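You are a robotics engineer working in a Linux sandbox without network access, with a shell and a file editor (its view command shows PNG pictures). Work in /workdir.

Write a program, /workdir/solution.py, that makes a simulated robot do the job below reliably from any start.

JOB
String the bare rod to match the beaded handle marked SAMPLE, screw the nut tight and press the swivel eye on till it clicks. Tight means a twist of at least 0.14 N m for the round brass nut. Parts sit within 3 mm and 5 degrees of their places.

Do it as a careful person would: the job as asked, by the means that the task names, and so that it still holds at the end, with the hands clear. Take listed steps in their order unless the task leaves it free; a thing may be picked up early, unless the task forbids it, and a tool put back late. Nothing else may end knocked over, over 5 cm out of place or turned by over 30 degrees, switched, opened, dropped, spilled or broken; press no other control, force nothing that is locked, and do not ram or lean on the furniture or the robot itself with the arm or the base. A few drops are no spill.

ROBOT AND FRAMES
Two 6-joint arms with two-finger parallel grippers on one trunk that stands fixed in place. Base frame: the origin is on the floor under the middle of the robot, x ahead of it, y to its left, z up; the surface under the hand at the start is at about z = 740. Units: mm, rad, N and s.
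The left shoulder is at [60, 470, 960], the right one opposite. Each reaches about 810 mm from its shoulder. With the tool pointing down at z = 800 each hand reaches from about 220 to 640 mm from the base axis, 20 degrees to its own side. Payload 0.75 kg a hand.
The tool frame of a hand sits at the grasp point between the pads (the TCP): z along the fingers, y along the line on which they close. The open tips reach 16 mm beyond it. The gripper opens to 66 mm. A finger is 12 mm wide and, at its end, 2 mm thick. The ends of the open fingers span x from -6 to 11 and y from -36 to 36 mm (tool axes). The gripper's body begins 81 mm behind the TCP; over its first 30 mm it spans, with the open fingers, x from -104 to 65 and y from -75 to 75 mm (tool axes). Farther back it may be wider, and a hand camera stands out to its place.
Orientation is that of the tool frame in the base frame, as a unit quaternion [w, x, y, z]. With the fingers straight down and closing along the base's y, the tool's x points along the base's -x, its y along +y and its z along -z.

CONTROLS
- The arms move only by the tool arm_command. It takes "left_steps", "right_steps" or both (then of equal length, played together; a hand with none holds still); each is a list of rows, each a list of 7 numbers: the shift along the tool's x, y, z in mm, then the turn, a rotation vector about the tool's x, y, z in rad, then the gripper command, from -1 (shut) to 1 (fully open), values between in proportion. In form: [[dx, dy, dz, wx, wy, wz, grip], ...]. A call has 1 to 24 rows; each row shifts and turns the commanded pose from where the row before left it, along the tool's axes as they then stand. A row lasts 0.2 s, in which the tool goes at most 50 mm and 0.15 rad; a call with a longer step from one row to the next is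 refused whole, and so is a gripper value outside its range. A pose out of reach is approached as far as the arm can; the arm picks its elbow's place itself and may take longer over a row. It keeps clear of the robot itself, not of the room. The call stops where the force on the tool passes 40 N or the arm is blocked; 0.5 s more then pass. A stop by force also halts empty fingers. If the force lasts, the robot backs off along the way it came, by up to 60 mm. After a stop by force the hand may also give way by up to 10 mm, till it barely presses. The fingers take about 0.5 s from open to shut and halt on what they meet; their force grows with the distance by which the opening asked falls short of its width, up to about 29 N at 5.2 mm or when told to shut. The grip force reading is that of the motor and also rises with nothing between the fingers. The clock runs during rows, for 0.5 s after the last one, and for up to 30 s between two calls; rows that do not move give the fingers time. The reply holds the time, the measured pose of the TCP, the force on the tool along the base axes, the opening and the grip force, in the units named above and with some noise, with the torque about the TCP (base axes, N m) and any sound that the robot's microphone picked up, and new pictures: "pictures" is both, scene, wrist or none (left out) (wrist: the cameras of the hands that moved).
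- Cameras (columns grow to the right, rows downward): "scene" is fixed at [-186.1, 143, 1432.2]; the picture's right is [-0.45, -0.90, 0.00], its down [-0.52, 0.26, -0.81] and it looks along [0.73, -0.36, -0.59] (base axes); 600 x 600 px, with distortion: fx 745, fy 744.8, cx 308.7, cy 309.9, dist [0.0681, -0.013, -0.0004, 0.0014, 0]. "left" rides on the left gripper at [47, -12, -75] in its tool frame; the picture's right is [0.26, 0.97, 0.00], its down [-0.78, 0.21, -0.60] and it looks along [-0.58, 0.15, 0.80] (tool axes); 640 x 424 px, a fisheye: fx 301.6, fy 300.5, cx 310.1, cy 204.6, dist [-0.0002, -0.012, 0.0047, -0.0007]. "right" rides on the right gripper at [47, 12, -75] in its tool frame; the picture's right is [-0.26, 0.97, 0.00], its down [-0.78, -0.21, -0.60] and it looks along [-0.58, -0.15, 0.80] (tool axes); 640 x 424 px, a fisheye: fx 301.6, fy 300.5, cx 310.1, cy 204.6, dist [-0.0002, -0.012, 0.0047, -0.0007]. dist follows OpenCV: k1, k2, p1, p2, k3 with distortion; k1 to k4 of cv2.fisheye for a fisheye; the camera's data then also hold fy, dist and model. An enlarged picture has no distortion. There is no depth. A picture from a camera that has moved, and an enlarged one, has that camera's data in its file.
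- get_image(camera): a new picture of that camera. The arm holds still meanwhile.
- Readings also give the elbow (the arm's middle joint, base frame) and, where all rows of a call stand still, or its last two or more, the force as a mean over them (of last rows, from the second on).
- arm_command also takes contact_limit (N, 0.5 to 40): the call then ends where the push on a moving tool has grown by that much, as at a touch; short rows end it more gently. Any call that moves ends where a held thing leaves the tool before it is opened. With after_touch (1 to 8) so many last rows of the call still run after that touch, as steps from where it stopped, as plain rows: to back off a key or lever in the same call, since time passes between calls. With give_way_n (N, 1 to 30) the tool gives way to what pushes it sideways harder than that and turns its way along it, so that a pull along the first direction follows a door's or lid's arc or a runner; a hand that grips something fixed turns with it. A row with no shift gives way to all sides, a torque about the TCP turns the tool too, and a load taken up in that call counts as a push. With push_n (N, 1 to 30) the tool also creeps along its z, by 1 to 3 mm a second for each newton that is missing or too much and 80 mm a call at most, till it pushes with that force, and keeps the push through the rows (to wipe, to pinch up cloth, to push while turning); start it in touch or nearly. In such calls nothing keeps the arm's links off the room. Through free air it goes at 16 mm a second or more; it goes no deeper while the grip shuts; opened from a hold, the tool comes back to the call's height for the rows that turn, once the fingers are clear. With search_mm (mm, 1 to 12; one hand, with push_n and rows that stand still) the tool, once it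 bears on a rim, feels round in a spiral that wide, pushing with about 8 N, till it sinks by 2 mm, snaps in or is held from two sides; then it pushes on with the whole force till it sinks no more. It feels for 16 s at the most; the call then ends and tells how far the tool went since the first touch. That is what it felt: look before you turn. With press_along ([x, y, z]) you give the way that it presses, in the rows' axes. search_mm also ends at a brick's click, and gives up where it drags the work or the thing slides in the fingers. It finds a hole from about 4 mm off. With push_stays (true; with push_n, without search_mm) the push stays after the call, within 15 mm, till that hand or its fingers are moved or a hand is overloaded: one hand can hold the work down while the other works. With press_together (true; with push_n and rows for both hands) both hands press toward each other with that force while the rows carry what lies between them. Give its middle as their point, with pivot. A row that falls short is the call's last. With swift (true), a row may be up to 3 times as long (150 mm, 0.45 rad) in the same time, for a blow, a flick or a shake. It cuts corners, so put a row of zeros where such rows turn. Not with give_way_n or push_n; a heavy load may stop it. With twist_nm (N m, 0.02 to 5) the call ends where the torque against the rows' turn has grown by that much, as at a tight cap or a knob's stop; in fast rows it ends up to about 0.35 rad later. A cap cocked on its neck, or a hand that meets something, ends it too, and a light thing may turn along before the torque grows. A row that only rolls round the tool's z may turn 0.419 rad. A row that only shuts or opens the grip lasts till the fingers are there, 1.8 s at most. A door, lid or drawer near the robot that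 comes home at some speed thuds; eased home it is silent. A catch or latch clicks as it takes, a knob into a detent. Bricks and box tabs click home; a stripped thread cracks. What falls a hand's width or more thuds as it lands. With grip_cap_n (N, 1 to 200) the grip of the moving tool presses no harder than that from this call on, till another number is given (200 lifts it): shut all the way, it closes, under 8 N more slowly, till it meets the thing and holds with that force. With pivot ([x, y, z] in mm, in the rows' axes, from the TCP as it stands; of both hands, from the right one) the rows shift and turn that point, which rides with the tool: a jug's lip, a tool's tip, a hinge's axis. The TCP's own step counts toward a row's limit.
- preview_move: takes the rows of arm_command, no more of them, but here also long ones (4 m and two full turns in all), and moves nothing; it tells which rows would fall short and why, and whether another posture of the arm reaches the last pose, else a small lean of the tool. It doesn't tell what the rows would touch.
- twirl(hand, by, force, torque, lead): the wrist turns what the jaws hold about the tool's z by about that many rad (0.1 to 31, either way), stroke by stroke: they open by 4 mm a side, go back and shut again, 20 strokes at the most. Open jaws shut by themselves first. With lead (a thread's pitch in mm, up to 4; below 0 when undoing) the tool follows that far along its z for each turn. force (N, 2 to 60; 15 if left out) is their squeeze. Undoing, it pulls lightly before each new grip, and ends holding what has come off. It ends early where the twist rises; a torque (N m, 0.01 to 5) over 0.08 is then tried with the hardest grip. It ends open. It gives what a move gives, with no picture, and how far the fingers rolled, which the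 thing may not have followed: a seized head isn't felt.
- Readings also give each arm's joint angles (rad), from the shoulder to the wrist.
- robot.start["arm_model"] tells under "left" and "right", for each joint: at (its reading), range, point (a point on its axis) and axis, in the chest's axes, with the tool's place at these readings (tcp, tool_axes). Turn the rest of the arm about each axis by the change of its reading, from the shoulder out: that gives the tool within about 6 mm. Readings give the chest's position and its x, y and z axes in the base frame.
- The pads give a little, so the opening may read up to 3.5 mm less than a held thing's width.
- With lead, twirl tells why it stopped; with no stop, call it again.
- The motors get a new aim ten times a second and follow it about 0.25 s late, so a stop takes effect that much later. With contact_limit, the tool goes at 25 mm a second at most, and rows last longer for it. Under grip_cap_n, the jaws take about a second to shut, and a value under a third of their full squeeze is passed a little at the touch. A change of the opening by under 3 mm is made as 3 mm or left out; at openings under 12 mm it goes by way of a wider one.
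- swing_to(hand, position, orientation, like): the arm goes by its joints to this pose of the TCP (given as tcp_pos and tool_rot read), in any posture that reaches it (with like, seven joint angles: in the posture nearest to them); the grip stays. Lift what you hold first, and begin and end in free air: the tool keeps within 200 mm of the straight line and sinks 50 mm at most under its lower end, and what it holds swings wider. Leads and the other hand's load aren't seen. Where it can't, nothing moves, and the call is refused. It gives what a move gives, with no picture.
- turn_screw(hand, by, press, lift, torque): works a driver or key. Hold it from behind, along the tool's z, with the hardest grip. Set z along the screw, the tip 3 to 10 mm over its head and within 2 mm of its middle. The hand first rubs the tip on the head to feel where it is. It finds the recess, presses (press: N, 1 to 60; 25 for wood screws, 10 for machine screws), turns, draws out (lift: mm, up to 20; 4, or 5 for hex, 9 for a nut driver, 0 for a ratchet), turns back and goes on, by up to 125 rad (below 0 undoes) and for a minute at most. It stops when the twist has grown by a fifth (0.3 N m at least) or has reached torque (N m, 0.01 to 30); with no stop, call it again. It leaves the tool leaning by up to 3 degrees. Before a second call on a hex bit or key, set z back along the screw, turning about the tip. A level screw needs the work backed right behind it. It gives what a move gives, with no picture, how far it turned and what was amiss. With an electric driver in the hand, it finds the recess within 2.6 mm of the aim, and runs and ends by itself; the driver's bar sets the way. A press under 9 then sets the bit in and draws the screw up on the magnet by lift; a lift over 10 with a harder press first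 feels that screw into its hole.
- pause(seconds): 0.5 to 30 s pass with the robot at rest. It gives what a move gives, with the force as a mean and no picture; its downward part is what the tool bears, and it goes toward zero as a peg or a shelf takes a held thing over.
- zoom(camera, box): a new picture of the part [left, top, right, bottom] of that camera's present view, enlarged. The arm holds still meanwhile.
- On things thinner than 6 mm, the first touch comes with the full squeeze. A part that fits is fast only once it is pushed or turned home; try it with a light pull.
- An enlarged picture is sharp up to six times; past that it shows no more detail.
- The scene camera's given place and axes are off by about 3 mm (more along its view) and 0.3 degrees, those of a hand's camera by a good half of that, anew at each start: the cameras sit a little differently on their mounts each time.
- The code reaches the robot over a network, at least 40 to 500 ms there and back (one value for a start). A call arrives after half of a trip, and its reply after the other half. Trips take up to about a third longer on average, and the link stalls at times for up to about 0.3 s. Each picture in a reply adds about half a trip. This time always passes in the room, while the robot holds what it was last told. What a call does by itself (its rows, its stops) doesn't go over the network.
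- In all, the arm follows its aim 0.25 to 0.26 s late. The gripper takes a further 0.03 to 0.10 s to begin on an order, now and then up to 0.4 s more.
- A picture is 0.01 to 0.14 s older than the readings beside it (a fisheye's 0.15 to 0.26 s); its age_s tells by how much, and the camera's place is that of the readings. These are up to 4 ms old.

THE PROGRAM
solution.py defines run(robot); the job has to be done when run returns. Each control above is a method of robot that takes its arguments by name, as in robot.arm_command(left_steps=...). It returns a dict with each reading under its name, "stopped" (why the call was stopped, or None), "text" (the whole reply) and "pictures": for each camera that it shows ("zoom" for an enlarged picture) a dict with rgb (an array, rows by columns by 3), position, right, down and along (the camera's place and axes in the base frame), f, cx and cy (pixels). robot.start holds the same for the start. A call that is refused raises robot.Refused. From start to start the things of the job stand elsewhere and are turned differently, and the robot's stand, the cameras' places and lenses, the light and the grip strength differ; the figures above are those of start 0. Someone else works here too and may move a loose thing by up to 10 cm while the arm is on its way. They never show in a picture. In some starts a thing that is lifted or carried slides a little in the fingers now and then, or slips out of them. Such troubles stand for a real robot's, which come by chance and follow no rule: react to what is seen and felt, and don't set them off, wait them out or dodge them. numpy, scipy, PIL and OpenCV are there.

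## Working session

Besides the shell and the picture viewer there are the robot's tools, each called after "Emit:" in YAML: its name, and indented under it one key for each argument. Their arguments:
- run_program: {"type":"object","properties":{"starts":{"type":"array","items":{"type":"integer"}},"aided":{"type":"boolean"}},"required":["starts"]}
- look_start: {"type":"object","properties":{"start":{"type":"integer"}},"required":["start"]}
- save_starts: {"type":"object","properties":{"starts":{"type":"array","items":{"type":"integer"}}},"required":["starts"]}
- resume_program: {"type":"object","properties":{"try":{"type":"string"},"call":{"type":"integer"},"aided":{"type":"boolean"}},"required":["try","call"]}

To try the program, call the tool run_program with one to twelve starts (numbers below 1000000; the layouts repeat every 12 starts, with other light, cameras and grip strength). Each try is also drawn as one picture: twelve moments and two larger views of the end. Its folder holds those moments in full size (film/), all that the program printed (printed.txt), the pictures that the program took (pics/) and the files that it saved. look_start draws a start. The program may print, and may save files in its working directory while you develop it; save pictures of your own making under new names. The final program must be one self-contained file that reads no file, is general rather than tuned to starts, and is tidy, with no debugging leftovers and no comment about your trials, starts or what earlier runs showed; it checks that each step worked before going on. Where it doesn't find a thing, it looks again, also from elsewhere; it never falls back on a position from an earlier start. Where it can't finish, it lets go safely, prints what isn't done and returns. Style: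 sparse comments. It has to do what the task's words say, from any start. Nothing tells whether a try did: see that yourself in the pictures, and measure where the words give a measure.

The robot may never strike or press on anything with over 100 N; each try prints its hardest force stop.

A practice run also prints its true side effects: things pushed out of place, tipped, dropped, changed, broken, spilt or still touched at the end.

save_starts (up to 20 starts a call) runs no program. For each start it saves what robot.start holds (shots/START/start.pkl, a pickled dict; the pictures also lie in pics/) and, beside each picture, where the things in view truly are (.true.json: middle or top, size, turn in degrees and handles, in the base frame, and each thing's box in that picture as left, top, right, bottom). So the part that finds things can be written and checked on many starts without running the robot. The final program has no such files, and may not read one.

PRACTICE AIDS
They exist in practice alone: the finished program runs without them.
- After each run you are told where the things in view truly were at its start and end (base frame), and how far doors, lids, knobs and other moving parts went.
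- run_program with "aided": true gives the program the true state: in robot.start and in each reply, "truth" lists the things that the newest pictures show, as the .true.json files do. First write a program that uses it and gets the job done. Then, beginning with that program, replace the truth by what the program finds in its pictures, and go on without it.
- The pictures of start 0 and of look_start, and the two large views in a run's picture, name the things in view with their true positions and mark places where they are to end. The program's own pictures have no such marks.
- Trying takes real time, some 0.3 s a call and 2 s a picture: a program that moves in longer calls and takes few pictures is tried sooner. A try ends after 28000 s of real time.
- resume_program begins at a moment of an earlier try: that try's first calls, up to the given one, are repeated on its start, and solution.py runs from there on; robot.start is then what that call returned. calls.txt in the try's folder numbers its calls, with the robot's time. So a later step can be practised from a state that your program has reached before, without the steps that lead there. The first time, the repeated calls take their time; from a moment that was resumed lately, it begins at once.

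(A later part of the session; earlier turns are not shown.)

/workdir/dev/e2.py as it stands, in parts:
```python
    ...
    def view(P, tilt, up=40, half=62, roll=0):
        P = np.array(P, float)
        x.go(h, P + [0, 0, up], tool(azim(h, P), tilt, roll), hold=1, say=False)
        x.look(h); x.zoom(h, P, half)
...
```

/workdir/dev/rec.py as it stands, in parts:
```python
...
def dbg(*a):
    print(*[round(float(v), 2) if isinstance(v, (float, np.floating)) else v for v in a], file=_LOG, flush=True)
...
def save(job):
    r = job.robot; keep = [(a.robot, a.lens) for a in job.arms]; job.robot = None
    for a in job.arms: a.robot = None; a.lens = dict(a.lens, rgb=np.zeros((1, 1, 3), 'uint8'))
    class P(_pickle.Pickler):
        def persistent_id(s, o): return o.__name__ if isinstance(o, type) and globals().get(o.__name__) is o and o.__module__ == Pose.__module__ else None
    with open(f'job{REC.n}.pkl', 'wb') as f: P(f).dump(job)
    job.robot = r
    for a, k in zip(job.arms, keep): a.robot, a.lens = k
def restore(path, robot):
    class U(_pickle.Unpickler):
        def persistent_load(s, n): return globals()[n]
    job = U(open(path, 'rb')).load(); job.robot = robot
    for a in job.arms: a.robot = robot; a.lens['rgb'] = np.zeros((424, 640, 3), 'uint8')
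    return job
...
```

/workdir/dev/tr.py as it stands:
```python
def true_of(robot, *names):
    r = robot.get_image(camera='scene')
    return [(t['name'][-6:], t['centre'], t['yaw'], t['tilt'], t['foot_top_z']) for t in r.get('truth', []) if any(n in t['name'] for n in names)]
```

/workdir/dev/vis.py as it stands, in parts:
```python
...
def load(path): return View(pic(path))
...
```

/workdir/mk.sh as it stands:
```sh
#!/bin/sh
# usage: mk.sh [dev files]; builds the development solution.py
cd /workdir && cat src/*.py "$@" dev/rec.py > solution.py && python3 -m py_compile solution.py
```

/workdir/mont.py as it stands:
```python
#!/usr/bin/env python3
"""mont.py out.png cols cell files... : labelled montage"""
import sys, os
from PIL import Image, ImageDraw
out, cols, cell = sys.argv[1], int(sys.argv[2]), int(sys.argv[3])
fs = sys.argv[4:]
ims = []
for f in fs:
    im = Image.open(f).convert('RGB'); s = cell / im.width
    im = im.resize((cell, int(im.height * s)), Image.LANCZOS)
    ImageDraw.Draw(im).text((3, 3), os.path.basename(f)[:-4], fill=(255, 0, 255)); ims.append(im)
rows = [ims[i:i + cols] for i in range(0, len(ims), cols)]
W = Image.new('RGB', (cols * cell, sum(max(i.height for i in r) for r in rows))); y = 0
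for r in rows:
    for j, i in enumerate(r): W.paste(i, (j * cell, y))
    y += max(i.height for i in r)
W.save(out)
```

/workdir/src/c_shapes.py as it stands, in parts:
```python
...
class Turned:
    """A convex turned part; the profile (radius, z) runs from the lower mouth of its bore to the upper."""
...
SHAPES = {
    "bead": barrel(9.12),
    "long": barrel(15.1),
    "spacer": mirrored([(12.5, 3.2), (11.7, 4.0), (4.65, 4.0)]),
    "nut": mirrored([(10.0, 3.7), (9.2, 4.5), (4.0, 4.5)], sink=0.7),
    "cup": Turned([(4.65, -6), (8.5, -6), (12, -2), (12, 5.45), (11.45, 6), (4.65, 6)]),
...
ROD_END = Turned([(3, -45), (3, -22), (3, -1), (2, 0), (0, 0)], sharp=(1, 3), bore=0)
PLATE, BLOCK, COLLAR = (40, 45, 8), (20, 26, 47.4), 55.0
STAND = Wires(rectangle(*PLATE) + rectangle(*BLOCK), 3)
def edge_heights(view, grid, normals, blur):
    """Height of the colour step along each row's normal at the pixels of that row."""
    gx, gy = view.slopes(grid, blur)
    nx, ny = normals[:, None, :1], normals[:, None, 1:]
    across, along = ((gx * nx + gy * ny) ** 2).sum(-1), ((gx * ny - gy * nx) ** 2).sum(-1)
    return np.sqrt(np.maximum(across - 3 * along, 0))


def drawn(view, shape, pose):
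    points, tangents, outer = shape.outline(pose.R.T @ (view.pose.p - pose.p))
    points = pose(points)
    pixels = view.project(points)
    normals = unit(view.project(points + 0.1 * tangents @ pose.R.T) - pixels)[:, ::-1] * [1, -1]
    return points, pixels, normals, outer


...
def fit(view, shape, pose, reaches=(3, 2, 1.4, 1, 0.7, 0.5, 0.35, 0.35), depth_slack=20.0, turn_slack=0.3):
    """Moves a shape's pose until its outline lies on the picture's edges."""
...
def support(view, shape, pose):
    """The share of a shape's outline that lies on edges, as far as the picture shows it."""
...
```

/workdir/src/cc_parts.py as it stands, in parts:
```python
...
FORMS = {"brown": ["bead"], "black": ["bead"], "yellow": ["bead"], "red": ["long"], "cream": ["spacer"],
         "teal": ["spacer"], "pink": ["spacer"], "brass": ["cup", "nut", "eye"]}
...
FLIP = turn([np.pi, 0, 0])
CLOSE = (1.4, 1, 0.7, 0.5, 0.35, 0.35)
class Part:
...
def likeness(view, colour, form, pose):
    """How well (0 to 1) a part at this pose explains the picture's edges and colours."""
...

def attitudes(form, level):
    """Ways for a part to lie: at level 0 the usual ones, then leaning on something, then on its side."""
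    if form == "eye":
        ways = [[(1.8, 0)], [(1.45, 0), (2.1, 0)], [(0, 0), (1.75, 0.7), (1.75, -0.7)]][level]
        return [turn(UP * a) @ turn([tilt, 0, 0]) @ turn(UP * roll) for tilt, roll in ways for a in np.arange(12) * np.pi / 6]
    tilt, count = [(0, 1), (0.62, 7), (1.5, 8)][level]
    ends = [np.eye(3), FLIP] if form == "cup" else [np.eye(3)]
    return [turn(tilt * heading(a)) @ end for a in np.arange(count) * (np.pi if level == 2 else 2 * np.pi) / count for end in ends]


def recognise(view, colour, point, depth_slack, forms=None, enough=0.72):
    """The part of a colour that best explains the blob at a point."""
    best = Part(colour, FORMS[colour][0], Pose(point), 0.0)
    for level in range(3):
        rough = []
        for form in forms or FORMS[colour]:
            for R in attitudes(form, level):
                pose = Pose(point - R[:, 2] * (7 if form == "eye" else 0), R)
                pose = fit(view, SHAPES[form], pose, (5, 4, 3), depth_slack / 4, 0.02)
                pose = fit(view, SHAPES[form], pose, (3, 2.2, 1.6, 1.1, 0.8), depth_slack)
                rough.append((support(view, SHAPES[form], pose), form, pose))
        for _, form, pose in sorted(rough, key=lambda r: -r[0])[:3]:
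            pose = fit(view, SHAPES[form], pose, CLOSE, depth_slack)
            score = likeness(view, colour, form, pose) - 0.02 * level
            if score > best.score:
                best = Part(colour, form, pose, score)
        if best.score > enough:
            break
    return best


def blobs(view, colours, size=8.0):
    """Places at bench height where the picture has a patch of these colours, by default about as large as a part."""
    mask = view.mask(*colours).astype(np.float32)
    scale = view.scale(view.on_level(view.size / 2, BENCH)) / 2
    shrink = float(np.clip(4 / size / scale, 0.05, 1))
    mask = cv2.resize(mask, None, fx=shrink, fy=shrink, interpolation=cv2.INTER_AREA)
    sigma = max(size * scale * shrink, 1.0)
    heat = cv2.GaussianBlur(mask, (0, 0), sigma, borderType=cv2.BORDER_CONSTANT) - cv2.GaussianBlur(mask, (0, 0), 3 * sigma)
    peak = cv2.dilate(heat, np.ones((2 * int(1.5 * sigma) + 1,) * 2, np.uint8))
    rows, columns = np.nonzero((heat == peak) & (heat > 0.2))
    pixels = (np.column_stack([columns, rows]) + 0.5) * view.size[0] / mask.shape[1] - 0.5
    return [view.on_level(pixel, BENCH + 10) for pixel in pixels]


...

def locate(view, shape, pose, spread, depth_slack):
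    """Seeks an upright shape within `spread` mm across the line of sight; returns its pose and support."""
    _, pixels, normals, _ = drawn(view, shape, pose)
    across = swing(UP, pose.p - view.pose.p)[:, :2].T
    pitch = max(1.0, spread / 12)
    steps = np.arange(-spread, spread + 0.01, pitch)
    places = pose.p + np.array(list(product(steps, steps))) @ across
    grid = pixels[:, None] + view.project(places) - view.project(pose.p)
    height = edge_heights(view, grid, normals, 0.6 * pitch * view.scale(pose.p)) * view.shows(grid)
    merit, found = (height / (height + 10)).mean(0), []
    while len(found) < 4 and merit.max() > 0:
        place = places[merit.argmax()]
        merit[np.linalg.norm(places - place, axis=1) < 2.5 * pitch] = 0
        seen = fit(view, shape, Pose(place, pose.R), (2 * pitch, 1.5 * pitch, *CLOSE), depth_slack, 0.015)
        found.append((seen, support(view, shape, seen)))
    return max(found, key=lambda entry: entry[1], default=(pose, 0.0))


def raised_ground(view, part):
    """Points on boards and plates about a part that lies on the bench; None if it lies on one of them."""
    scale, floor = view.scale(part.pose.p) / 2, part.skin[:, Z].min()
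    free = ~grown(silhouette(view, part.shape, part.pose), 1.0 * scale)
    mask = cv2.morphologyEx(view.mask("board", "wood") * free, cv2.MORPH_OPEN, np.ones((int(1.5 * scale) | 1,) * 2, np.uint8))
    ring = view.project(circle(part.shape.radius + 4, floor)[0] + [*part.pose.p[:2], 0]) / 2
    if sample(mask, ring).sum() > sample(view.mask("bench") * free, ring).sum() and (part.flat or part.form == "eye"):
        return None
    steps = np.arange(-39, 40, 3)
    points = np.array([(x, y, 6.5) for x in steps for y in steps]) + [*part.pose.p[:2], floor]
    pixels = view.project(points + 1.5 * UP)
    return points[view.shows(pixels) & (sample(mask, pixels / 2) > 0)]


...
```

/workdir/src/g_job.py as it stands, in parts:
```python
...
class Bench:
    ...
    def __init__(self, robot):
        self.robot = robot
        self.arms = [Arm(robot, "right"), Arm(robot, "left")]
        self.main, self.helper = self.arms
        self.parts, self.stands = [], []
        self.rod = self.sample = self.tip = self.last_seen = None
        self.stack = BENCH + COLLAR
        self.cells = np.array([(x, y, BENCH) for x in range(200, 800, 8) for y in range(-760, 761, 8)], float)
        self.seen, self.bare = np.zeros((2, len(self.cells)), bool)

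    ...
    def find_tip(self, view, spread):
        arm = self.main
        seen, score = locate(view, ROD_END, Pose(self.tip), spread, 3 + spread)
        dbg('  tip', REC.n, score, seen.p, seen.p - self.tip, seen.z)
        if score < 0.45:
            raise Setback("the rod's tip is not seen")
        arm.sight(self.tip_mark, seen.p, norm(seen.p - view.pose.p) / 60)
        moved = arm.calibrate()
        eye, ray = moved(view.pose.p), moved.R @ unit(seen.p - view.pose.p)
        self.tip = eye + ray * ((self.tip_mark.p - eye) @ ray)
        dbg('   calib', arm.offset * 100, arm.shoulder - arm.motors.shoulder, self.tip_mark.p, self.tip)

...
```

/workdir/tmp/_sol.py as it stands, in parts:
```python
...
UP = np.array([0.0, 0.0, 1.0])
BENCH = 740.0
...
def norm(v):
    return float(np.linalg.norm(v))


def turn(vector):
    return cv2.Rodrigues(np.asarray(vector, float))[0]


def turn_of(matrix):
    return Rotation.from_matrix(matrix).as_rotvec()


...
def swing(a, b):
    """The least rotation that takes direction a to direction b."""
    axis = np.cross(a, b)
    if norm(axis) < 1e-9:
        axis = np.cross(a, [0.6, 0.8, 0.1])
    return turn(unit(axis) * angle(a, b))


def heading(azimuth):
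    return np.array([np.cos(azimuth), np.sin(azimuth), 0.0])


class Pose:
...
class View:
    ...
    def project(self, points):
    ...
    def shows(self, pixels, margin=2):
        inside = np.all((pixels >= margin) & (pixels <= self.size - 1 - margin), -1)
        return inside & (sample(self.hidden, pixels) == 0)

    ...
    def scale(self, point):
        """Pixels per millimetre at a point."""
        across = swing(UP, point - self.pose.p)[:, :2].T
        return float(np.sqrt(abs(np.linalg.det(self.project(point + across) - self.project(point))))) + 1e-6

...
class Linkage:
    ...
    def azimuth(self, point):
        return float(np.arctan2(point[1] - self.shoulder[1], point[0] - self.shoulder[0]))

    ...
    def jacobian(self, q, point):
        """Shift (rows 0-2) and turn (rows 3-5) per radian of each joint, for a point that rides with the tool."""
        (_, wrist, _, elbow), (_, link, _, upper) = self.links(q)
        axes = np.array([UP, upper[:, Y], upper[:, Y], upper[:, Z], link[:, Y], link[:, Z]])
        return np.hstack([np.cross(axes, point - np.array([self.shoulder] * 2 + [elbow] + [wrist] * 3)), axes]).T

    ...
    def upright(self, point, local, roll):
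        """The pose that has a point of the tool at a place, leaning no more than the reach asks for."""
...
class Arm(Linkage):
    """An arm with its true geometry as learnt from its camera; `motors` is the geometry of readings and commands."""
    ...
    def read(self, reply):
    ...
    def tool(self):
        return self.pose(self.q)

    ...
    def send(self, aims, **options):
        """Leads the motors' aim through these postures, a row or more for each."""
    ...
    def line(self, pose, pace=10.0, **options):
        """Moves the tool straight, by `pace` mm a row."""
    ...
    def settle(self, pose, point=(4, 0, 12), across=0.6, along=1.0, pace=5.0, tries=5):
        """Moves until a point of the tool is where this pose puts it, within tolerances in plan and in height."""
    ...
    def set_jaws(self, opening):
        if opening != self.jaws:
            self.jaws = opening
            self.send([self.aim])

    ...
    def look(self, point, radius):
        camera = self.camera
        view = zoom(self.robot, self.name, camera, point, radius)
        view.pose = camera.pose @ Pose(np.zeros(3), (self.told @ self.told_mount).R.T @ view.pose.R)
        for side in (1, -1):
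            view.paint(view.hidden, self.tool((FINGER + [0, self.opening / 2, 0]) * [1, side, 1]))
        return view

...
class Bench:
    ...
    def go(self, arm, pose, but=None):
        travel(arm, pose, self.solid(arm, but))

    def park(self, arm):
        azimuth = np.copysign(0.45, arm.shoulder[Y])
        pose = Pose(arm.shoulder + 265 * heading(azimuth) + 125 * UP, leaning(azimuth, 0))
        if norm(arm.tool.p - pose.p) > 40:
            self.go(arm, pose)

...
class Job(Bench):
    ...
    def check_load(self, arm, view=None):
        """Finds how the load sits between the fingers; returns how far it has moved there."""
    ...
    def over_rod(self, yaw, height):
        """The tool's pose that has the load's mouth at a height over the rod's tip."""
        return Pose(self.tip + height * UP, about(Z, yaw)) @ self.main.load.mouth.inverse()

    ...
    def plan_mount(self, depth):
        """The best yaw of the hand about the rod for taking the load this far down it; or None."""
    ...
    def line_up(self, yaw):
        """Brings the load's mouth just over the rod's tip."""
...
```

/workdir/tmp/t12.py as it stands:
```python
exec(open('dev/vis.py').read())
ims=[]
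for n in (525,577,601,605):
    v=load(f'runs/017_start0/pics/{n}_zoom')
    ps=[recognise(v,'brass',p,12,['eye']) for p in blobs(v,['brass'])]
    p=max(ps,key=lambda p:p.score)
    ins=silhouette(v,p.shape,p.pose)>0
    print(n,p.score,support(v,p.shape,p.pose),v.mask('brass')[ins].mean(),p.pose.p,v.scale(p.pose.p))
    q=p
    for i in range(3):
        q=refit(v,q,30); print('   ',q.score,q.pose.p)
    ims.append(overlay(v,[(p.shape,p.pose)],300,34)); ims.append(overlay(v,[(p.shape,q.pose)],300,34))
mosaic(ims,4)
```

View /workdir/tmp/a.png

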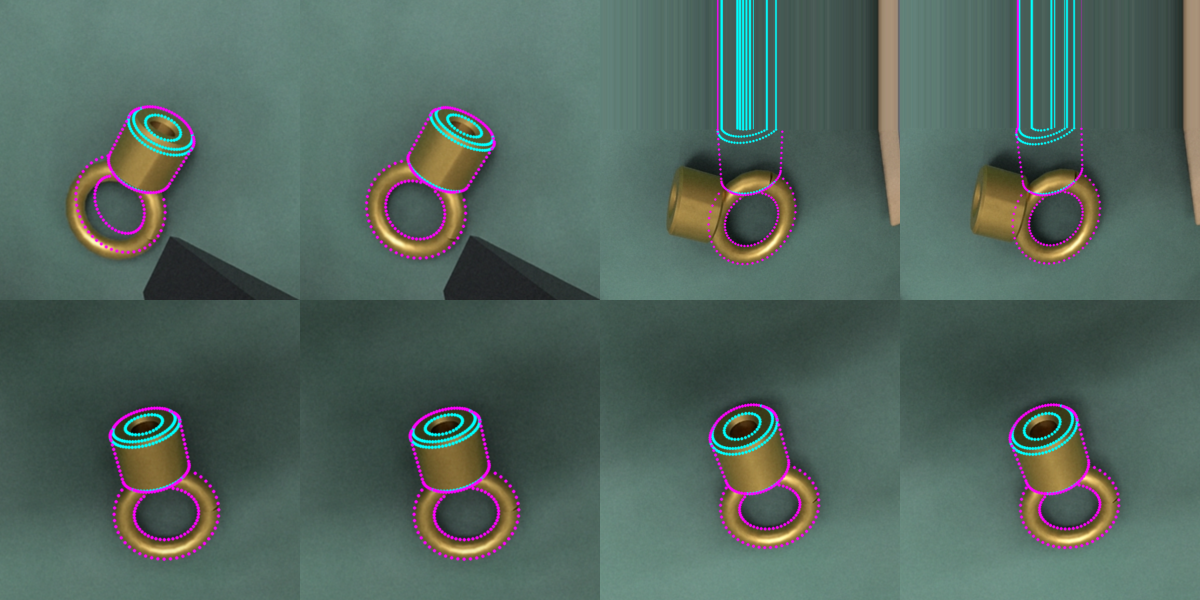

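```bash
cd /workdir && python3 - <<'E'
p='src/cc_parts.py'; s=open(p).read()
a=s.index("def attitudes("); b=s.index("def blobs(")
s=s[:a]+'''def attitudes(form, level):
    """Ways for a part to lie: at level 0 the usual ones, then leaning on something, then on its side."""
    if form == "eye":
        ways = [[(1.8, 0)], [(1.45, 0), (2.1, 0)], [(0, 0), (1.75, 0.6), (1.75, -0.6)]][level]
        return [turn(UP * a) @ turn([tilt, 0, 0]) @ turn(UP * roll) for tilt, roll in ways for a in np.arange(24) * np.pi / 12]
    tilt, count = [(0, 1), (0.62, 7), (1.5, 8)][level]
    ends = [np.eye(3), FLIP] if form == "cup" else [np.eye(3)]
    return [turn(tilt * heading(a)) @ end for a in np.arange(count) * (np.pi if level == 2 else 2 * np.pi) / count for end in ends]


def shifts(view, shape, pose, spread, pitch):
    """Places within `spread` mm across the line of sight, and how well the shape's outline meets edges at each."""
    _, pixels, normals, _ = drawn(view, shape, pose)
    steps = np.arange(-(spread // pitch), spread // pitch + 1) * pitch
    places = pose.p + np.array(list(product(steps, steps))) @ swing(UP, pose.p - view.pose.p)[:, :2].T
    grid = pixels[:, None] + view.project(places) - view.project(pose.p)
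    height = edge_heights(view, grid, normals, 0.6 * pitch * view.scale(pose.p)) * view.shows(grid)
    return places, (height / (height + 10)).mean(0)


def first_guesses(view, form, level, point, depth_slack):
    if form != "eye":
        return [fit(view, SHAPES[form], Pose(point, R), (5, 4, 3), depth_slack / 4, 0.02) for R in attitudes(form, level)]
    guesses = []
    for R in attitudes(form, level):
        places, merit = shifts(view, SHAPES[form], Pose(point - 9 * R[:, Z], R), 12, 2)
        guesses.append((merit.max(), Pose(places[merit.argmax()], R)))
    return [pose for _, pose in sorted(guesses, key=lambda guess: -guess[0])[:3]]


def recognise(view, colour, point, depth_slack, forms=None, enough=0.72):
    """The part of a colour that best explains the blob at a point."""
    best = Part(colour, FORMS[colour][0], Pose(point), 0.0)
    for level in range(3):
        rough = []
        for form in forms or FORMS[colour]:
            for pose in first_guesses(view, form, level, point, depth_slack):
                pose = fit(view, SHAPES[form], pose, (3, 2.2, 1.6, 1.1, 0.8), depth_slack, 0.1 if form == "eye" else 0.3)
                rough.append((support(view, SHAPES[form], pose), form, pose))
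        for _, form, pose in sorted(rough, key=lambda r: -r[0])[:3]:
            pose = fit(view, SHAPES[form], pose, CLOSE, depth_slack)
            score = likeness(view, colour, form, pose) - 0.02 * level
            if score > best.score:
                best = Part(colour, form, pose, score)
        if best.score > enough:
            break
    return best


'''+s[b:]
a=s.index("def locate("); b=s.index("def raised_ground(")
s=s[:a]+'''def locate(view, shape, pose, spread, depth_slack):
    """Seeks an upright shape within `spread` mm across the line of sight; returns its pose and support."""
    pitch, found = max(1.0, spread / 12), []
    places, merit = shifts(view, shape, pose, spread, pitch)
    while len(found) < 4 and merit.max() > 0:
        place = places[merit.argmax()]
        merit[np.linalg.norm(places - place, axis=1) < 2.5 * pitch] = 0
        seen = fit(view, shape, Pose(place, pose.R), (2 * pitch, 1.5 * pitch, *CLOSE), depth_slack, 0.015)
        found.append((seen, support(view, shape, seen)))
    return max(found, key=lambda entry: entry[1], default=(pose, 0.0))


'''+s[b:]
open(p,'w').write(s)
p='src/c_shapes.py'; s=open(p).read()
s=s.replace("""PLATE, BLOCK""","""CROWN = Turned([(10, -18.2), (10, -10.8), (9.2, -10), (3, -10), (3, -1), (2, 0), (0, 0)], sharp=(0, 1, 2, 5), bore=0)
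PLATE, BLOCK""",1)
open(p,'w').write(s)
p='src/g_job.py'; s=open(p).read()
s=s.replace("seen, score = locate(view, ROD_END, Pose(self.tip), spread, 3 + spread)","seen, score = locate(view, self.top, Pose(self.tip), spread, 3 + spread)")
s=s.replace("        self.stack = BENCH + COLLAR\n","        self.stack, self.top = BENCH + COLLAR, ROD_END\n")
s=s.replace("norm(seen.p - view.pose.p) / 60)","norm(seen.p - view.pose.p) / (20 * self.top.radius))")
open(p,'w').write(s)
E
python3 tmp/t12.py | grep -v '^  '; cat tmp/t11.py; ls runs/017_start0/*.pkl
cat > dev/e7.py <<'E'
def run(robot):
    job = restore('/workdir/runs/017_start0/job97.pkl', robot)
    arm = job.main; job.top = CROWN
    yaw = job.plan_mount(8)
    job.line_up(yaw)
    save(job)
    mouth = arm.load.mouth.p
    dbg(true_of(robot, 'eye', 'rod'))
    for height in (1, -1, -3, -5, -7, -9, -12, -16):
        pose = job.over_rod(yaw, height)
        arm.line(pose, 2.5, learn=0, rest=3)
        dbg('  down', REC.n, height, arm.tool(mouth) - pose(mouth), arm.force, arm.moment, arm.opening)
        job.check_load(arm)
        dbg(true_of(robot, 'eye', 'rod'))
        save(job)
    arm.set_jaws(34.0)
    robot.pause(seconds=1)
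    dbg(true_of(robot, 'eye', 'rod'))
    save(job)
E
./mk.sh dev/tr.py dev/e7.py
```

```text
525 0.7865509914929947 0.7865509914929947 0.9075194468452895 [564.24  57.95 753.25] 4.388599794528621
577 0.7662895560183292 0.7662895560183292 0.9123152709359605 [564.43  62.02 751.96] 4.953656182931403
601 0.7813774041441096 0.7813774041441096 0.9021632251720747 [314.95 -63.74 746.54] 4.083761778149105
605 0.8137263402867052 0.8137263402867052 0.8804395604395604 [315.58 -65.09 747.94] 4.458704163363176
import sys,time; sys.path.insert(0,'dev')
from vis import *
ims=[]
for d in sorted(glob.glob('runs/005*')):
    T=[t for t in truth_of(d)]; z=[f for f,c,r in pics_of(d) if c=='scene' and 'zoom' in f]
    t0=time.time(); out=[]
    for f in z[4:-2]:
        v=load(f); mid=v.on_level(v.size/2,750)
        for col in FORMS:
            for p in blobs(v,col):
                if norm(p-mid)>25: continue
                b=recognise(v,col,p,3); t=min(T,key=lambda t:norm(b.pose.p-t['centre'])); e=norm(b.pose.p-t['centre'])
                tilt=np.degrees(angle(b.pose.z if b.form in('cup','eye') else b.axis,UP)); tt=t['tilt'] if b.form in('cup','eye') else min(t['tilt'],180-t['tilt'])
                ok=KINDS.get(t['name'])==(b.form,col) and e<20 and abs(tilt-tt)<10
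                if ok: out.append(f"{col[:3]}{b.form[0]} {b.score:.2f}")
                if not ok or b.score<.5: ims.append(label(overlay(v,[(b.shape,b.pose)],220,30),f"{d[-2:]} {t['name']} {tt}\n{col} {b.form} {tilt:.0f} {b.score:.2f} e{e:.0f}"))
    print(d,round(time.time()-t0,1),', '.join(out))
mosaic(ims,7)
import resource; print(resource.getrusage(resource.RUSAGE_SELF).ru_maxrss/1000,'MB')
runs/017_start0/job97.pkl
runs/017_start0/log.pkl
```

Emit:
resume_program:
  try: "017_start0"
  call: 563
  aided: true

```text
start 0: the program ran to its end; ended at 1032 s after 36 calls; force stops 0; side effects: none; picture: runs/018_start0/film.png
truly, at the start (base frame, mm): brass end cup middle [644.0, -267.0, 746.0], turned -97.0 degrees; brown bead middle [392.0, -328.0, 749.0], turned 155.0 degrees; cream spacer middle [551.0, -338.0, 744.0], turned 40.0 degrees; black bead middle [630.0, -212.0, 749.0], turned 133.0 degrees; teal spacer middle [294.0, -385.0, 744.0], turned -106.0 degrees; long red bead middle [591.0, -464.0, 763.0], turned -78.0 degrees; teal spacer middle [259.0, -187.0, 744.0], turned -104.0 degrees; black bead middle [536.0, -635.0, 749.0], turned -150.0 degrees; cream spacer middle [516.0, -129.0, 752.0], turned -31.0 degrees; brown bead middle [444.0, -400.0, 757.0], turned -37.0 degrees; brass end cup middle [455.0, -525.0, 754.0], turned 90.0 degrees; round brass nut middle [574.0, -259.0, 744.0], turned -22.0 degrees; swivel eye middle [573.0, 78.0, 746.0], turned 134.0 degrees; bare handle rod middle [465.0, -270.0, 860.0], turned -90.0 degrees; letter e type block middle [445.0, 143.0, 764.0], turned -90.0 degrees; letter m type block middle [445.0, 195.0, 764.0], turned -90.0 degrees
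truly, at the end (base frame, mm): brass end cup middle [465.0, -271.0, 801.0], turned -54.0 degrees; brown bead middle [466.0, -270.0, 816.0], turned -177.0 degrees; cream spacer middle [466.0, -270.0, 919.0], turned 89.0 degrees; black bead middle [466.0, -270.0, 906.0], turned 125.0 degrees; teal spacer middle [466.0, -270.0, 855.0], turned -14.0 degrees; long red bead middle [465.0, -270.0, 874.0], turned -25.0 degrees; teal spacer middle [465.0, -270.0, 893.0], turned -36.0 degrees; black bead middle [466.0, -270.0, 842.0], turned -94.0 degrees; cream spacer middle [466.0, -270.0, 829.0], turned -52.0 degrees; brown bead middle [465.0, -270.0, 932.0], turned -30.0 degrees; brass end cup middle [465.0, -270.0, 947.0], turned 126.0 degrees; round brass nut middle [465.0, -270.0, 957.0], turned -38.0 degrees; swivel eye middle [466.0, -270.0, 984.0], turned 177.0 degrees; bare handle rod middle [465.0, -270.0, 860.0], turned -90.0 degrees; finished sample handle middle [650.0, -355.0, 875.0], turned -90.0 degrees; yellow bead middle [469.0, -132.0, 757.0], turned 88.0 degrees
```

```bash
cd /workdir && cut -c1-230 runs/018_start0/trace.txt | sed 's/, (.le rod.*, -9\(.\).0, \(.\), .*/ rod \1 \2/'
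```

```text
  load 3 0.7 15.0 [3.05 0.22 9.89] [ 0.26  0.25 -0.01] 0.21 [-0.99  0.02  0.12]
  tip 3 0.49 [ 470.5  -272.58  970.9 ] [ 2.82 -1.64 -1.82] [-0.01  0.    1.  ]
   calib [-0.49  0.33 -0.85  1.03  0.48  3.56] [ 2.59 -0.62 -1.04] [ 469.95 -272.09  971.68] [ 470.39 -272.06  971.11]
  load 5 0.71 15.0 [2.94 0.29 9.89] [-0.1   0.07  0.01] 0.25 [-0.99  0.02  0.12]
  tip 5 0.51 [ 469.97 -272.69  970.55] [-0.42 -0.64 -0.55] [-0.01  0.    1.  ]
   calib [-0.49  0.33 -0.88  1.03  0.55  3.58] [ 2.64 -0.58 -1.12] [ 470.13 -272.4   971.13] [ 470.13 -272.27  970.86]
   settle [-0.9   0.04  0.49]
   settle [-0.65 -0.04  0.8 ]
[('el eye', [465.0, -270.0, 994.0], 177.0, 1, [975.0, 1013.0]) rod 0 0
  down 10 1 [ 0.22  0.05 -0.51] [-6.   0.2  2.6] [-0.14  0.06 -0.2 ] 15.0
  load 11 0.57 15.0 [ 3.02  0.18 10.01] [ 0.07 -0.11  0.12] 0.32 [-0.99  0.02  0.13]
[('el eye', [466.0, -271.0, 990.0], 177.0, 1, [971.0, 1010.0]) rod 0 0
  down 13 -1 [ 0.71  0.29 -0.55] [-5.5  1.6  3.2] [-0.16  0.05 -0.16] 15.0
  load 14 0.47 15.0 [2.9  0.21 9.93] [-0.12  0.03 -0.08] 0.16 [-0.99  0.02  0.12]
[('el eye', [466.0, -271.0, 989.0], 177.0, 1, [970.0, 1008.0]) rod 0 0
  down 16 -3 [ 0.09  0.19 -1.12] [-5.1  0.1  2.9] [-0.14  0.05 -0.24] 15.0
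  load 17 0.34 15.0 [2.83 0.27 9.92] [-0.07  0.06 -0.01] 0.16 [-0.99  0.02  0.12]
[('el eye', [466.0, -271.0, 986.0], 177.0, 1, [967.0, 1005.0]) rod 0 0
  down 19 -5 [-0.27 -0.   -0.76] [ 1.2 -0.8  5.1] [ 0.06 -0.03  0.11] 15.0
  load 20 0.33 15.0 [3.21 0.24 9.35] [ 0.31  0.03 -0.58] 0.27 [-0.99  0.02  0.13]
[('el eye', [465.0, -271.0, 984.0], 177.0, 1, [965.0, 1003.0]) rod 0 0
  down 22 -7 [ 0.99 -0.09  0.95] [-1.1  0.1  8.8] [-0.12  0.01 -0.07] 15.0
  load 23 0.33 15.0 [ 2.47 -0.02 10.38] [-0.43 -0.23  0.45] 0.6 [-0.99  0.02  0.11]
[('el eye', [466.0, -271.0, 984.0], 176.0, 1, [965.0, 1003.0]) rod 0 0
  down 25 -9 [ 1.36 -0.11  2.99] [-1.9  0.4 10.9] [-0.16  0.04 -0.12] 15.0
  load 26 0.32 15.0 [3.09 0.35 9.63] [ 0.2   0.14 -0.31] 0.31 [-0.99  0.02  0.13]
[('el eye', [466.0, -271.0, 984.0], 176.0, 0, [965.0, 1003.0]) rod 0 0
  down 28 -12 [ 1.87 -0.18  5.97] [-1.8 -0.6 12.2] [-0.14  0.02 -0.08] 15.0
  load 29 0.32 15.0 [ 2.81  0.24 10.  ] [-0.09  0.03  0.07] 0.42 [-0.99  0.01  0.12]
[('el eye', [467.0, -271.0, 984.0], 176.0, 1, [965.0, 1003.0]) rod 0 0
  down 31 -16 [ 1.74 -0.33  9.7 ] [-2.2  0.1 14. ] [ 0.09 -0.06 -0.03] 15.0
  load 32 0.33 15.0 [ 2.46  0.09 10.47] [-0.44 -0.13  0.54] 0.67 [-0.99  0.01  0.12]
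[('el eye', [467.0, -271.0, 984.0], 176.0, 1, [965.0, 1003.0]) rod 0 0
[('el eye', [466.0, -270.0, 984.0], 177.0, 0, [965.0, 1003.0]) rod 0 0
real 99.81 cpu 3.11
```

```bash
cd /workdir
cat > dev/e7.py <<'E'
KL = []
_send = Arm.send
def send2(s, aims, **o):
    try: _send(s, aims, **o)
    finally: KL.append((s.aim, s.reading, s.force, s.moment, s.motors.jacobian(s.reading, s.told.p)))
Arm.send = send2
def run(robot):
    job = restore('/workdir/runs/018_start0/job36.pkl', robot)
    arm = job.main
    eye = arm.tool @ arm.load.pose; arm.load = None
    arm.line(arm.tool @ Pose([0, 0, -45]), 8)
    job.stack = job.tip[Z] + 32
    ends = np.array([4, 0, 16])
    across = np.arctan2(eye.R[1, 0], eye.R[0, 0])
    roll = (arm.azimuth(job.tip) - across + np.pi / 2) % np.pi - np.pi / 2
    arm.jaws = 40.0
    job.go(arm, arm.upright(job.tip + 50 * UP, ends, roll))
    for h in (None, 22):
        if h: arm.line(arm.upright(eye.p + (h + 6.5) * UP, ends, roll), 6)
        view = arm.look(eye.p + 10 * UP, 35)
        seen, score = locate(view, SHAPES['eye'], eye, 6, 6)
        seen = fit(view, SHAPES['eye'], seen, CLOSE, 6, 0.1)
        dbg('eye', REC.n, score, support(view, SHAPES['eye'], seen), seen.p - job.tip, seen.z, arm.tool.R.T @ seen.R[:, 0])
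        eye = seen
    arm.jaws = 22.0
    pose = arm.upright(eye.p + 8.5 * UP, ends, roll)
    arm.settle(pose, ends, across=0.8, along=1.0, pace=4)
    save(job)
    arm.jaws = 0.0
    arm.send([arm.aim], grip_cap_n=6)
    dbg('shut', REC.n, arm.opening, true_of(robot, 'eye', 'rod'))
    K = np.array([43, 265, 227, 30, 37, 10.4])
    aim = arm.aim; J = arm.jacobian(arm.q, arm.tool(ends))
    for force in range(3, 37, 3):
        arm.send([aim - force * J[Z] / K] * 3)
        dbg('press', REC.n, force, arm.tool(ends) - pose(ends), turn_of(arm.tool.R @ pose.R.T), arm.force, arm.opening, true_of(robot, 'eye', 'rod'))
        if force % 9 == 0: arm.look(eye.p, 30)
        if any('click' in h for h in arm.heard): break
    arm.send(list(np.linspace(arm.aim, aim, 4)))
    arm.set_jaws(30.0)
    arm.line(arm.upright(eye.p + 28.5 * UP, ends, roll), 6)
    arm.look(eye.p, 30)
    dbg(true_of(robot, 'eye', 'rod'))
    arm.line(arm.upright(job.tip + 50 * UP, ends, roll), 8)
    job.park(arm)
    _pickle.dump(KL, open('k.pkl', 'wb'))
E
./mk.sh dev/tr.py dev/e7.py; tail -1 runs/018_start0/calls.txt
```

```text
599 1031.9 s get_image
```

Emit:
resume_program:
  try: "018_start0"
  call: 599
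  aided: true

```text
start 0: the program crashed; ended at 1055 s after 14 calls; force stops 0; side effects: hd eye is still touched; picture: runs/019_start0/film.png
truly, at the start (base frame, mm): brass end cup middle [644.0, -267.0, 746.0], turned -97.0 degrees; brown bead middle [392.0, -328.0, 749.0], turned 155.0 degrees; cream spacer middle [551.0, -338.0, 744.0], turned 40.0 degrees; black bead middle [630.0, -212.0, 749.0], turned 133.0 degrees; teal spacer middle [294.0, -385.0, 744.0], turned -106.0 degrees; long red bead middle [591.0, -464.0, 763.0], turned -78.0 degrees; teal spacer middle [259.0, -187.0, 744.0], turned -104.0 degrees; black bead middle [536.0, -635.0, 749.0], turned -150.0 degrees; cream spacer middle [516.0, -129.0, 752.0], turned -31.0 degrees; brown bead middle [444.0, -400.0, 757.0], turned -37.0 degrees; brass end cup middle [455.0, -525.0, 754.0], turned 90.0 degrees; round brass nut middle [574.0, -259.0, 744.0], turned -22.0 degrees; swivel eye middle [573.0, 78.0, 746.0], turned 134.0 degrees; bare handle rod middle [465.0, -270.0, 860.0], turned -90.0 degrees; letter e type block middle [445.0, 143.0, 764.0], turned -90.0 degrees; letter m type block middle [445.0, 195.0, 764.0], turned -90.0 degrees
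truly, at the end (base frame, mm): brass end cup middle [465.0, -271.0, 801.0], turned -54.0 degrees; brown bead middle [466.0, -270.0, 816.0], turned -177.0 degrees; cream spacer middle [466.0, -270.0, 919.0], turned 89.0 degrees; black bead middle [466.0, -270.0, 906.0], turned 125.0 degrees; teal spacer middle [466.0, -270.0, 855.0], turned -14.0 degrees; long red bead middle [466.0, -270.0, 874.0], turned -25.0 degrees; teal spacer middle [466.0, -270.0, 893.0], turned -36.0 degrees; black bead middle [466.0, -270.0, 842.0], turned -94.0 degrees; cream spacer middle [466.0, -270.0, 829.0], turned -52.0 degrees; brown bead middle [466.0, -271.0, 932.0], turned -30.0 degrees; brass end cup middle [466.0, -270.0, 947.0], turned 126.0 degrees; round brass nut middle [466.0, -270.0, 957.0], turned -38.0 degrees; swivel eye middle [467.0, -270.0, 984.0], turned 177.0 degrees; bare handle rod middle [466.0, -270.0, 860.0], turned -90.0 degrees; finished sample handle middle [650.0, -355.0, 875.0], turned -90.0 degrees; yellow bead middle [469.0, -132.0, 757.0], turned 88.0 degrees
Traceback (most recent call last):
  File "solution.py", line 1707, in run
    try: _run(REC)
         ~~~~^^^^^
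  File "solution.py", line 1650, in run
    arm.send([aim - force * J[Z] / K] * 3)
    ~~~~~~~~^^^^^^^^^^^^^^^^^^^^^^^^^^^^^^
  File "solution.py", line 1619, in send2
    try: _send(s, aims, **o)
         ~~~~~^^^^^^^^^^^^^^
  File "solution.py", line 820, in send
    reply = self.read(self.robot.arm_command(**{self.name + "_steps": rows[first:first + 24]}, **options))
                      ~~~~~~~~~~~~~~~~~~~~~~^^^^^^^^^^^^^^^^^^^^^^^^^^^^^^^^^^^^^^^^^^^^^^^^^^^^^^^^^^^^^
  File "solution.py", line 1680, in call
    try: r = getattr(s._r, name)(**kw)
             ~~~~~~~~~~~~~~~~~~~^^^^^^
Refused: row 1 steps farther than a row can; nothing moved
```

```bash
cd /workdir && cut -c1-230 runs/019_start0/trace.txt | sed 's/, (.le rod.*, -9\(.\).0, \(.\), .*/ rod \1 \2/'; python3 - <<'E'
import pickle,numpy as np
np.set_printoptions(precision=2,suppress=True,linewidth=200)
L=pickle.load(open('/workdir/runs/019_start0/k.pkl','rb'))
d=np.array([a-r for a,r,f,m,J in L]); t=np.array([-J.T@np.r_[f/1000,m] for a,r,f,m,J in L])
for j in range(6):
    p=np.polyfit(d[:,j],t[:,j],1); print(j,p,np.std(t[:,j]-np.polyval(p,d[:,j])),np.ptp(d[:,j]))
E
```

```text
eye 4 0.84 0.86 [-2.68  1.33  1.4 ] [0.01 0.   1.  ] [ 1. -0. -0.]
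eye 6 0.79 0.79 [-2.37  1.76  1.06] [ 0.01 -0.    1.  ] [ 1.    0.   -0.01]
   settle [-1.29 -0.07 -1.74]
   settle [-0.78 -0.07 -1.66]
   settle [ 0.91  0.75 -0.27]
   settle [-1.03 -0.39  1.11]
   settle [-1.82  0.11 -0.07]
shut 12 4.6 [('el eye', [467.0, -270.0, 984.0], 177.0, 0, [965.0, 1003.0]) rod 0 0
  # 14 arm_command REFUSED row 1 steps farther than a row can; nothing moved
Traceback (most recent call last):
  File "solution.py", line 1707, in run
    try: _run(REC)
         ~~~~^^^^^
  File "solution.py", line 1650, in run
    arm.send([aim - force * J[Z] / K] * 3)
    ~~~~~~~~^^^^^^^^^^^^^^^^^^^^^^^^^^^^^^
  File "solution.py", line 1619, in send2
    try: _send(s, aims, **o)
         ~~~~~^^^^^^^^^^^^^^
  File "solution.py", line 820, in send
    reply = self.read(self.robot.arm_command(**{self.name + "_steps": rows[first:first + 24]}, **options))
                      ~~~~~~~~~~~~~~~~~~~~~~^^^^^^^^^^^^^^^^^^^^^^^^^^^^^^^^^^^^^^^^^^^^^^^^^^^^^^^^^^^^^
  File "solution.py", line 1680, in call
    try: r = getattr(s._r, name)(**kw)
             ~~~~~~~~~~~~~~~~~~~^^^^^^
Refused: row 1 steps farther than a row can; nothing moved

real 20.66 cpu 0.96Traceback (most recent call last):
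  File "<stdin>", line 3, in <module>
FileNotFoundError: [Errno 2] No such file or directory: '/workdir/runs/019_start0/k.pkl'
```

```bash
cd /workdir && sed -i 's/K = np.array(\[43, 265, 227, 30, 37, 10.4\])/K = 1e3 * np.array([43, 265, 227, 30, 37, 10.4])/' dev/e7.py && ./mk.sh dev/tr.py dev/e7.py
```

```text
(no output)
```

Emit:
resume_program:
  try: "018_start0"
  call: 599
  aided: true

```text
start 0: the program crashed; ended at 1069 s after 37 calls; force stops 1, the hardest at 40 N; side effects: hd eye is still touched; picture: runs/020_start0/film.png
truly, at the start (base frame, mm): brass end cup middle [644.0, -267.0, 746.0], turned -97.0 degrees; brown bead middle [392.0, -328.0, 749.0], turned 155.0 degrees; cream spacer middle [551.0, -338.0, 744.0], turned 40.0 degrees; black bead middle [630.0, -212.0, 749.0], turned 133.0 degrees; teal spacer middle [294.0, -385.0, 744.0], turned -106.0 degrees; long red bead middle [591.0, -464.0, 763.0], turned -78.0 degrees; teal spacer middle [259.0, -187.0, 744.0], turned -104.0 degrees; black bead middle [536.0, -635.0, 749.0], turned -150.0 degrees; cream spacer middle [516.0, -129.0, 752.0], turned -31.0 degrees; brown bead middle [444.0, -400.0, 757.0], turned -37.0 degrees; brass end cup middle [455.0, -525.0, 754.0], turned 90.0 degrees; round brass nut middle [574.0, -259.0, 744.0], turned -22.0 degrees; swivel eye middle [573.0, 78.0, 746.0], turned 134.0 degrees; bare handle rod middle [465.0, -270.0, 860.0], turned -90.0 degrees; letter e type block middle [445.0, 143.0, 764.0], turned -90.0 degrees; letter m type block middle [445.0, 195.0, 764.0], turned -90.0 degrees
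truly, at the end (base frame, mm): brass end cup middle [465.0, -270.0, 801.0], turned -54.0 degrees; brown bead middle [466.0, -270.0, 816.0], turned -178.0 degrees; cream spacer middle [466.0, -269.0, 919.0], turned 89.0 degrees; black bead middle [466.0, -269.0, 906.0], turned 125.0 degrees; teal spacer middle [466.0, -269.0, 855.0], turned -14.0 degrees; long red bead middle [466.0, -269.0, 874.0], turned -25.0 degrees; teal spacer middle [466.0, -269.0, 893.0], turned -37.0 degrees; black bead middle [466.0, -269.0, 842.0], turned -94.0 degrees; cream spacer middle [466.0, -269.0, 829.0], turned -52.0 degrees; brown bead middle [466.0, -269.0, 932.0], turned -30.0 degrees; brass end cup middle [466.0, -269.0, 947.0], turned 126.0 degrees; round brass nut middle [466.0, -269.0, 957.0], turned -38.0 degrees; swivel eye middle [466.0, -269.0, 983.0], turned 177.0 degrees; bare handle rod middle [466.0, -269.0, 860.0], turned -90.0 degrees; finished sample handle middle [650.0, -355.0, 875.0], turned -90.0 degrees; yellow bead middle [469.0, -132.0, 757.0], turned 88.0 degrees
Traceback (most recent call last):
  File "solution.py", line 1707, in run
    try: _run(REC)
         ~~~~^^^^^
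  File "solution.py", line 1650, in run
    arm.send([aim - force * J[Z] / K] * 3)
    ~~~~~~~~^^^^^^^^^^^^^^^^^^^^^^^^^^^^^^
  File "solution.py", line 1619, in send2
    try: _send(s, aims, **o)
         ~~~~~^^^^^^^^^^^^^^
  File "solution.py", line 824, in send
    raise Setback(f"the {self.name} arm was stopped: {reply['stopped'] or 'out of reach'}")
<run_path>.Setback: the right arm was stopped: stopped in row 3 (right hand): the force on the tool passed its limit at 40 N (the readings are from after the stop); the commanded pose is now the measured one
```

```bash
cd /workdir && cut -c1-230 runs/020_start0/trace.txt | sed 's/, (.le rod.*, -9\(.\).0, \(.\), .*/ rod \1 \2/'; python3 - <<'E'
import pickle,numpy as np
np.set_printoptions(precision=2,suppress=True,linewidth=200)
L=pickle.load(open('/workdir/runs/020_start0/k.pkl','rb'))
d=np.array([a-r for a,r,f,m,J in L]); t=np.array([-J.T@np.r_[f/1000,m] for a,r,f,m,J in L])
for j in range(6):
    p=np.polyfit(d[:,j],t[:,j],1); print(j,p,np.std(t[:,j]-np.polyval(p,d[:,j])),np.ptp(d[:,j]))
E
```

```text
eye 4 0.86 0.88 [-2.56  1.65  1.45] [ 0.01 -0.    1.  ] [ 1.   -0.   -0.01]
eye 6 0.81 0.81 [-2.22  1.71  1.35] [ 0.01 -0.    1.  ] [ 1.   -0.   -0.01]
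   settle [-1.49  0.64 -3.21]
   settle [0.12 0.92 2.72]
   settle [-0.03  0.56  0.06]
shut 10 4.6 [('el eye', [466.0, -269.0, 984.0], 177.0, 1, [965.0, 1003.0]) rod 0 0
press 12 3 [ 1.19  1.39 -0.07] [0. 0. 0.] [4.9 3.1 8.3] 4.6 [('el eye', [467.0, -269.0, 984.0], 177.0, 0, [965.0, 1003.0]) rod 0 0
press 14 6 [ 1.02  1.31 -0.07] [0. 0. 0.] [-0.8  0.6  6.4] 4.6 [('el eye', [466.0, -269.0, 984.0], 177.0, 0, [965.0, 1003.0]) rod 0 0
press 16 9 [ 1.02  0.84 -0.57] [-0.  0.  0.] [ 0.3 -0.4  8.4] 4.8 [('el eye', [467.0, -269.0, 984.0], 177.0, 0, [965.0, 1003.0]) rod 0 0
press 19 12 [ 1.04  0.93 -2.35] [-0.    0.01  0.  ] [ 2.9  0.8 14.3] 4.8 [('el eye', [466.0, -269.0, 984.0], 177.0, 0, [965.0, 1003.0]) rod 0 0
press 21 15 [ 1.01  0.79 -2.37] [-0.    0.01  0.  ] [-1.2 -0.5 15.3] 4.8 [('el eye', [466.0, -269.0, 984.0], 177.0, 0, [965.0, 1003.0]) rod 0 0
press 23 18 [ 0.82  1.01 -2.55] [-0.    0.01  0.  ] [ 1.8  1.8 17.8] 4.8 [('el eye', [466.0, -269.0, 984.0], 177.0, 1, [965.0, 1003.0]) rod 0 0
press 26 21 [ 0.53  1.03 -3.24] [-0.    0.01  0.  ] [ 2.5  1.8 23.3] 4.6 [('el eye', [466.0, -269.0, 983.0], 177.0, 0, [964.0, 1002.0]) rod 0 0
press 28 24 [ 0.53  1.03 -3.24] [-0.    0.01  0.  ] [ 2.5  1.7 27.6] 4.6 [('el eye', [466.0, -269.0, 983.0], 177.0, 0, [964.0, 1002.0]) rod 0 0
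press 30 27 [ 0.62  0.93 -3.38] [-0.    0.01  0.  ] [ 5.5  2.8 31.2] 4.6 [('el eye', [466.0, -269.0, 983.0], 177.0, 0, [964.0, 1002.0]) rod 0 0
press 33 30 [ 0.62  0.91 -3.36] [-0.    0.01  0.  ] [ 2.6  1.9 33.4] 4.6 [('el eye', [466.0, -269.0, 983.0], 177.0, 0, [964.0, 1002.0]) rod 0 0
press 35 33 [ 0.45  1.14 -3.44] [-0.    0.01  0.  ] [ 4.4  2.5 37.5] 4.6 [('el eye', [466.0, -269.0, 983.0], 177.0, 0, [964.0, 1002.0]) rod 0 0
  # 37 arm_command stopped in row 3 (right hand): the force on the tool passed its limit at 40 N (the readings are from after the stop); the commanded pose is now the measured one
Traceback (most recent call last):
  File "solution.py", line 1707, in run
    try: _run(REC)
         ~~~~^^^^^
  File "solution.py", line 1650, in run
    arm.send([aim - force * J[Z] / K] * 3)
    ~~~~~~~~^^^^^^^^^^^^^^^^^^^^^^^^^^^^^^
  File "solution.py", line 1619, in send2
    try: _send(s, aims, **o)
         ~~~~~^^^^^^^^^^^^^^
  File "solution.py", line 824, in send
    raise Setback(f"the {self.name} arm was stopped: {reply['stopped'] or 'out of reach'}")
<run_path>.Setback: the right arm was stopped: stopped in row 3 (right hand): the force on the tool passed its limit at 40 N (the readings are from after the stop); the commanded pose is now the measured one

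real 85.59 cpu 1.18Traceback (most recent call last):
  File "<stdin>", line 3, in <module>
FileNotFoundError: [Errno 2] No such file or directory: '/workdir/runs/020_start0/k.pkl'
```

```bash
cd /workdir
python3 - <<'E'
import pickle
for d in ('018','020'):
    L=pickle.load(open(f'/workdir/runs/{d}_start0/log.pkl','rb'))
    print(d,[n for n,name,kw,r in L if 'click' in str(r).lower() or 'heard' in str(r).lower()], set(k for n,name,kw,r in L for k in r))
print(L[26][3]['text'])
print([t for t in L[27][3]['truth'] if 'eye' in t['name'] or 'nut' in t['name']])
E
tail -38 runs/020_start0/calls.txt | head -14; ls runs/020_start0/*.pkl; cd runs/020_start0/pics; python3 /workdir/mont.py /workdir/tmp/a.png 3 400 $(ls *zoom.png | sed -n '2p;3p;5p')
```

```text
018 [] {"right joints allow a turn about the tool's z of", 'left_joint angles', '1.60 times; it has an f, cx and cy of its own', 'right_moment', 'chest position', 'left_opening', 'right_opening', 'right_wrist_force', 'right_mean force', 'right_tcp_pos', 'taken', 'left_wrist_force', 'truth', 'stopped', 'left_moment', 'right_elbow', 'chest axes', 'arm_model', 'left_tcp_pos', 't', 'left_elbow', '2.71 times; it has an f, cx and cy of its own', 'left_tool_rot', 'right_gripper_force', '2.70 times; it has an f, cx and cy of its own', 'left_gripper_force', '2.69 times; it has an f, cx and cy of its own', 'left_mean force', 'text', 'right_joint angles', 'pictures', 'right_tool_rot', '1.68 times; it has an f, cx and cy of its own'}
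020 [] {'3.41 times; it has an f, cx and cy of its own', '3.63 times; it has an f, cx and cy of its own', "right joints allow a turn about the tool's z of", 'left_joint angles', '3.57 times; it has an f, cx and cy of its own', 'right_moment', 'chest position', 'left_opening', 'right_opening', 'right_wrist_force', 'right_mean force', '3.84 times; it has an f, cx and cy of its own', 'right_tcp_pos', 'stops so far', 'taken', 'left_wrist_force', 'truth', 'stopped', 'stopped in row 3 (right hand)', 'left_moment', 'right_elbow', 'chest axes', 'arm_model', 'left_tcp_pos', '3.58 times; it has an f, cx and cy of its own', 't', 'left_elbow', 'left_tool_rot', 'right_gripper_force', 'left_gripper_force', 'text', 'right_joint angles', 'pictures', 'right_tool_rot', 'left_mean force'}
t: 1062.6
left_tcp_pos: [304.5, 586.4, 1088.7]
left_tool_rot: [0.025, -0.217, 0.976, 0.005]
left_wrist_force: [0.4, 0.1, -0.5]
left_mean force: [0.07, -0.05, -0.04]
left_moment: [-0.03, -0.01, -0.01]
left_opening: 30.6
left_gripper_force: 0.1
left_joint angles: [-0.445, -0.321, 0.0, 1.81, 0.002, 1.604, -0.007]
left_elbow: [26.1, 454.0, 1262.9]
right_tcp_pos: [468.9, -269.4, 993.4]
right_tool_rot: [-0.002, 0.004, 1.0, -0.007]
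right_wrist_force: [2.5, 1.8, 23.3]
right_mean force: [1.98, 1.24, 21.97]
right_moment: [-0.02, 0.25, -0.02]
right_opening: 4.6
right_gripper_force: 8.0
right_joint angles: [0.461, 0.351, 0.0, 1.314, -0.01, 1.487, 0.469]
right_elbow: [202.0, -398.9, 1220.9]
right joints allow a turn about the tool's z of: [2.443, -3.491]
chest position: [-0.2, 0.1, 960.0]
chest axes: [[1.0, 0.0, 0.0004], [0.0, 1.0, -0.0002], [-0.0004, 0.0002, 1.0]]
[{'name': 'round brass nut', 'centre': [466.0, -269.0, 957.0], 'size': [20.0, 19.0, 9.0], 'yaw': -38.0, 'tilt': 0, 'foot_top_z': [952.0, 962.0]}, {'name': 'swivel eye', 'centre': [466.0, -269.0, 983.0], 'size': [26.0, 15.0, 38.0], 'yaw': 177.0, 'tilt': 0, 'foot_top_z': [964.0, 1002.0]}]
599 1031.9 s get_image
600 1033.9 s arm_command
601 1039.5 s arm_command
602 1044.3 s arm_command
603 1044.4 s zoom
604 1046.1 s arm_command
605 1046.2 s zoom
606 1048.4 s arm_command
607 1049.4 s arm_command
608 1050.5 s arm_command
609 1052.8 s arm_command
610 1052.9 s get_image
611 1054.1 s arm_command
612 1054.2 s get_image
runs/020_start0/job9.pkl
runs/020_start0/log.pkl
```

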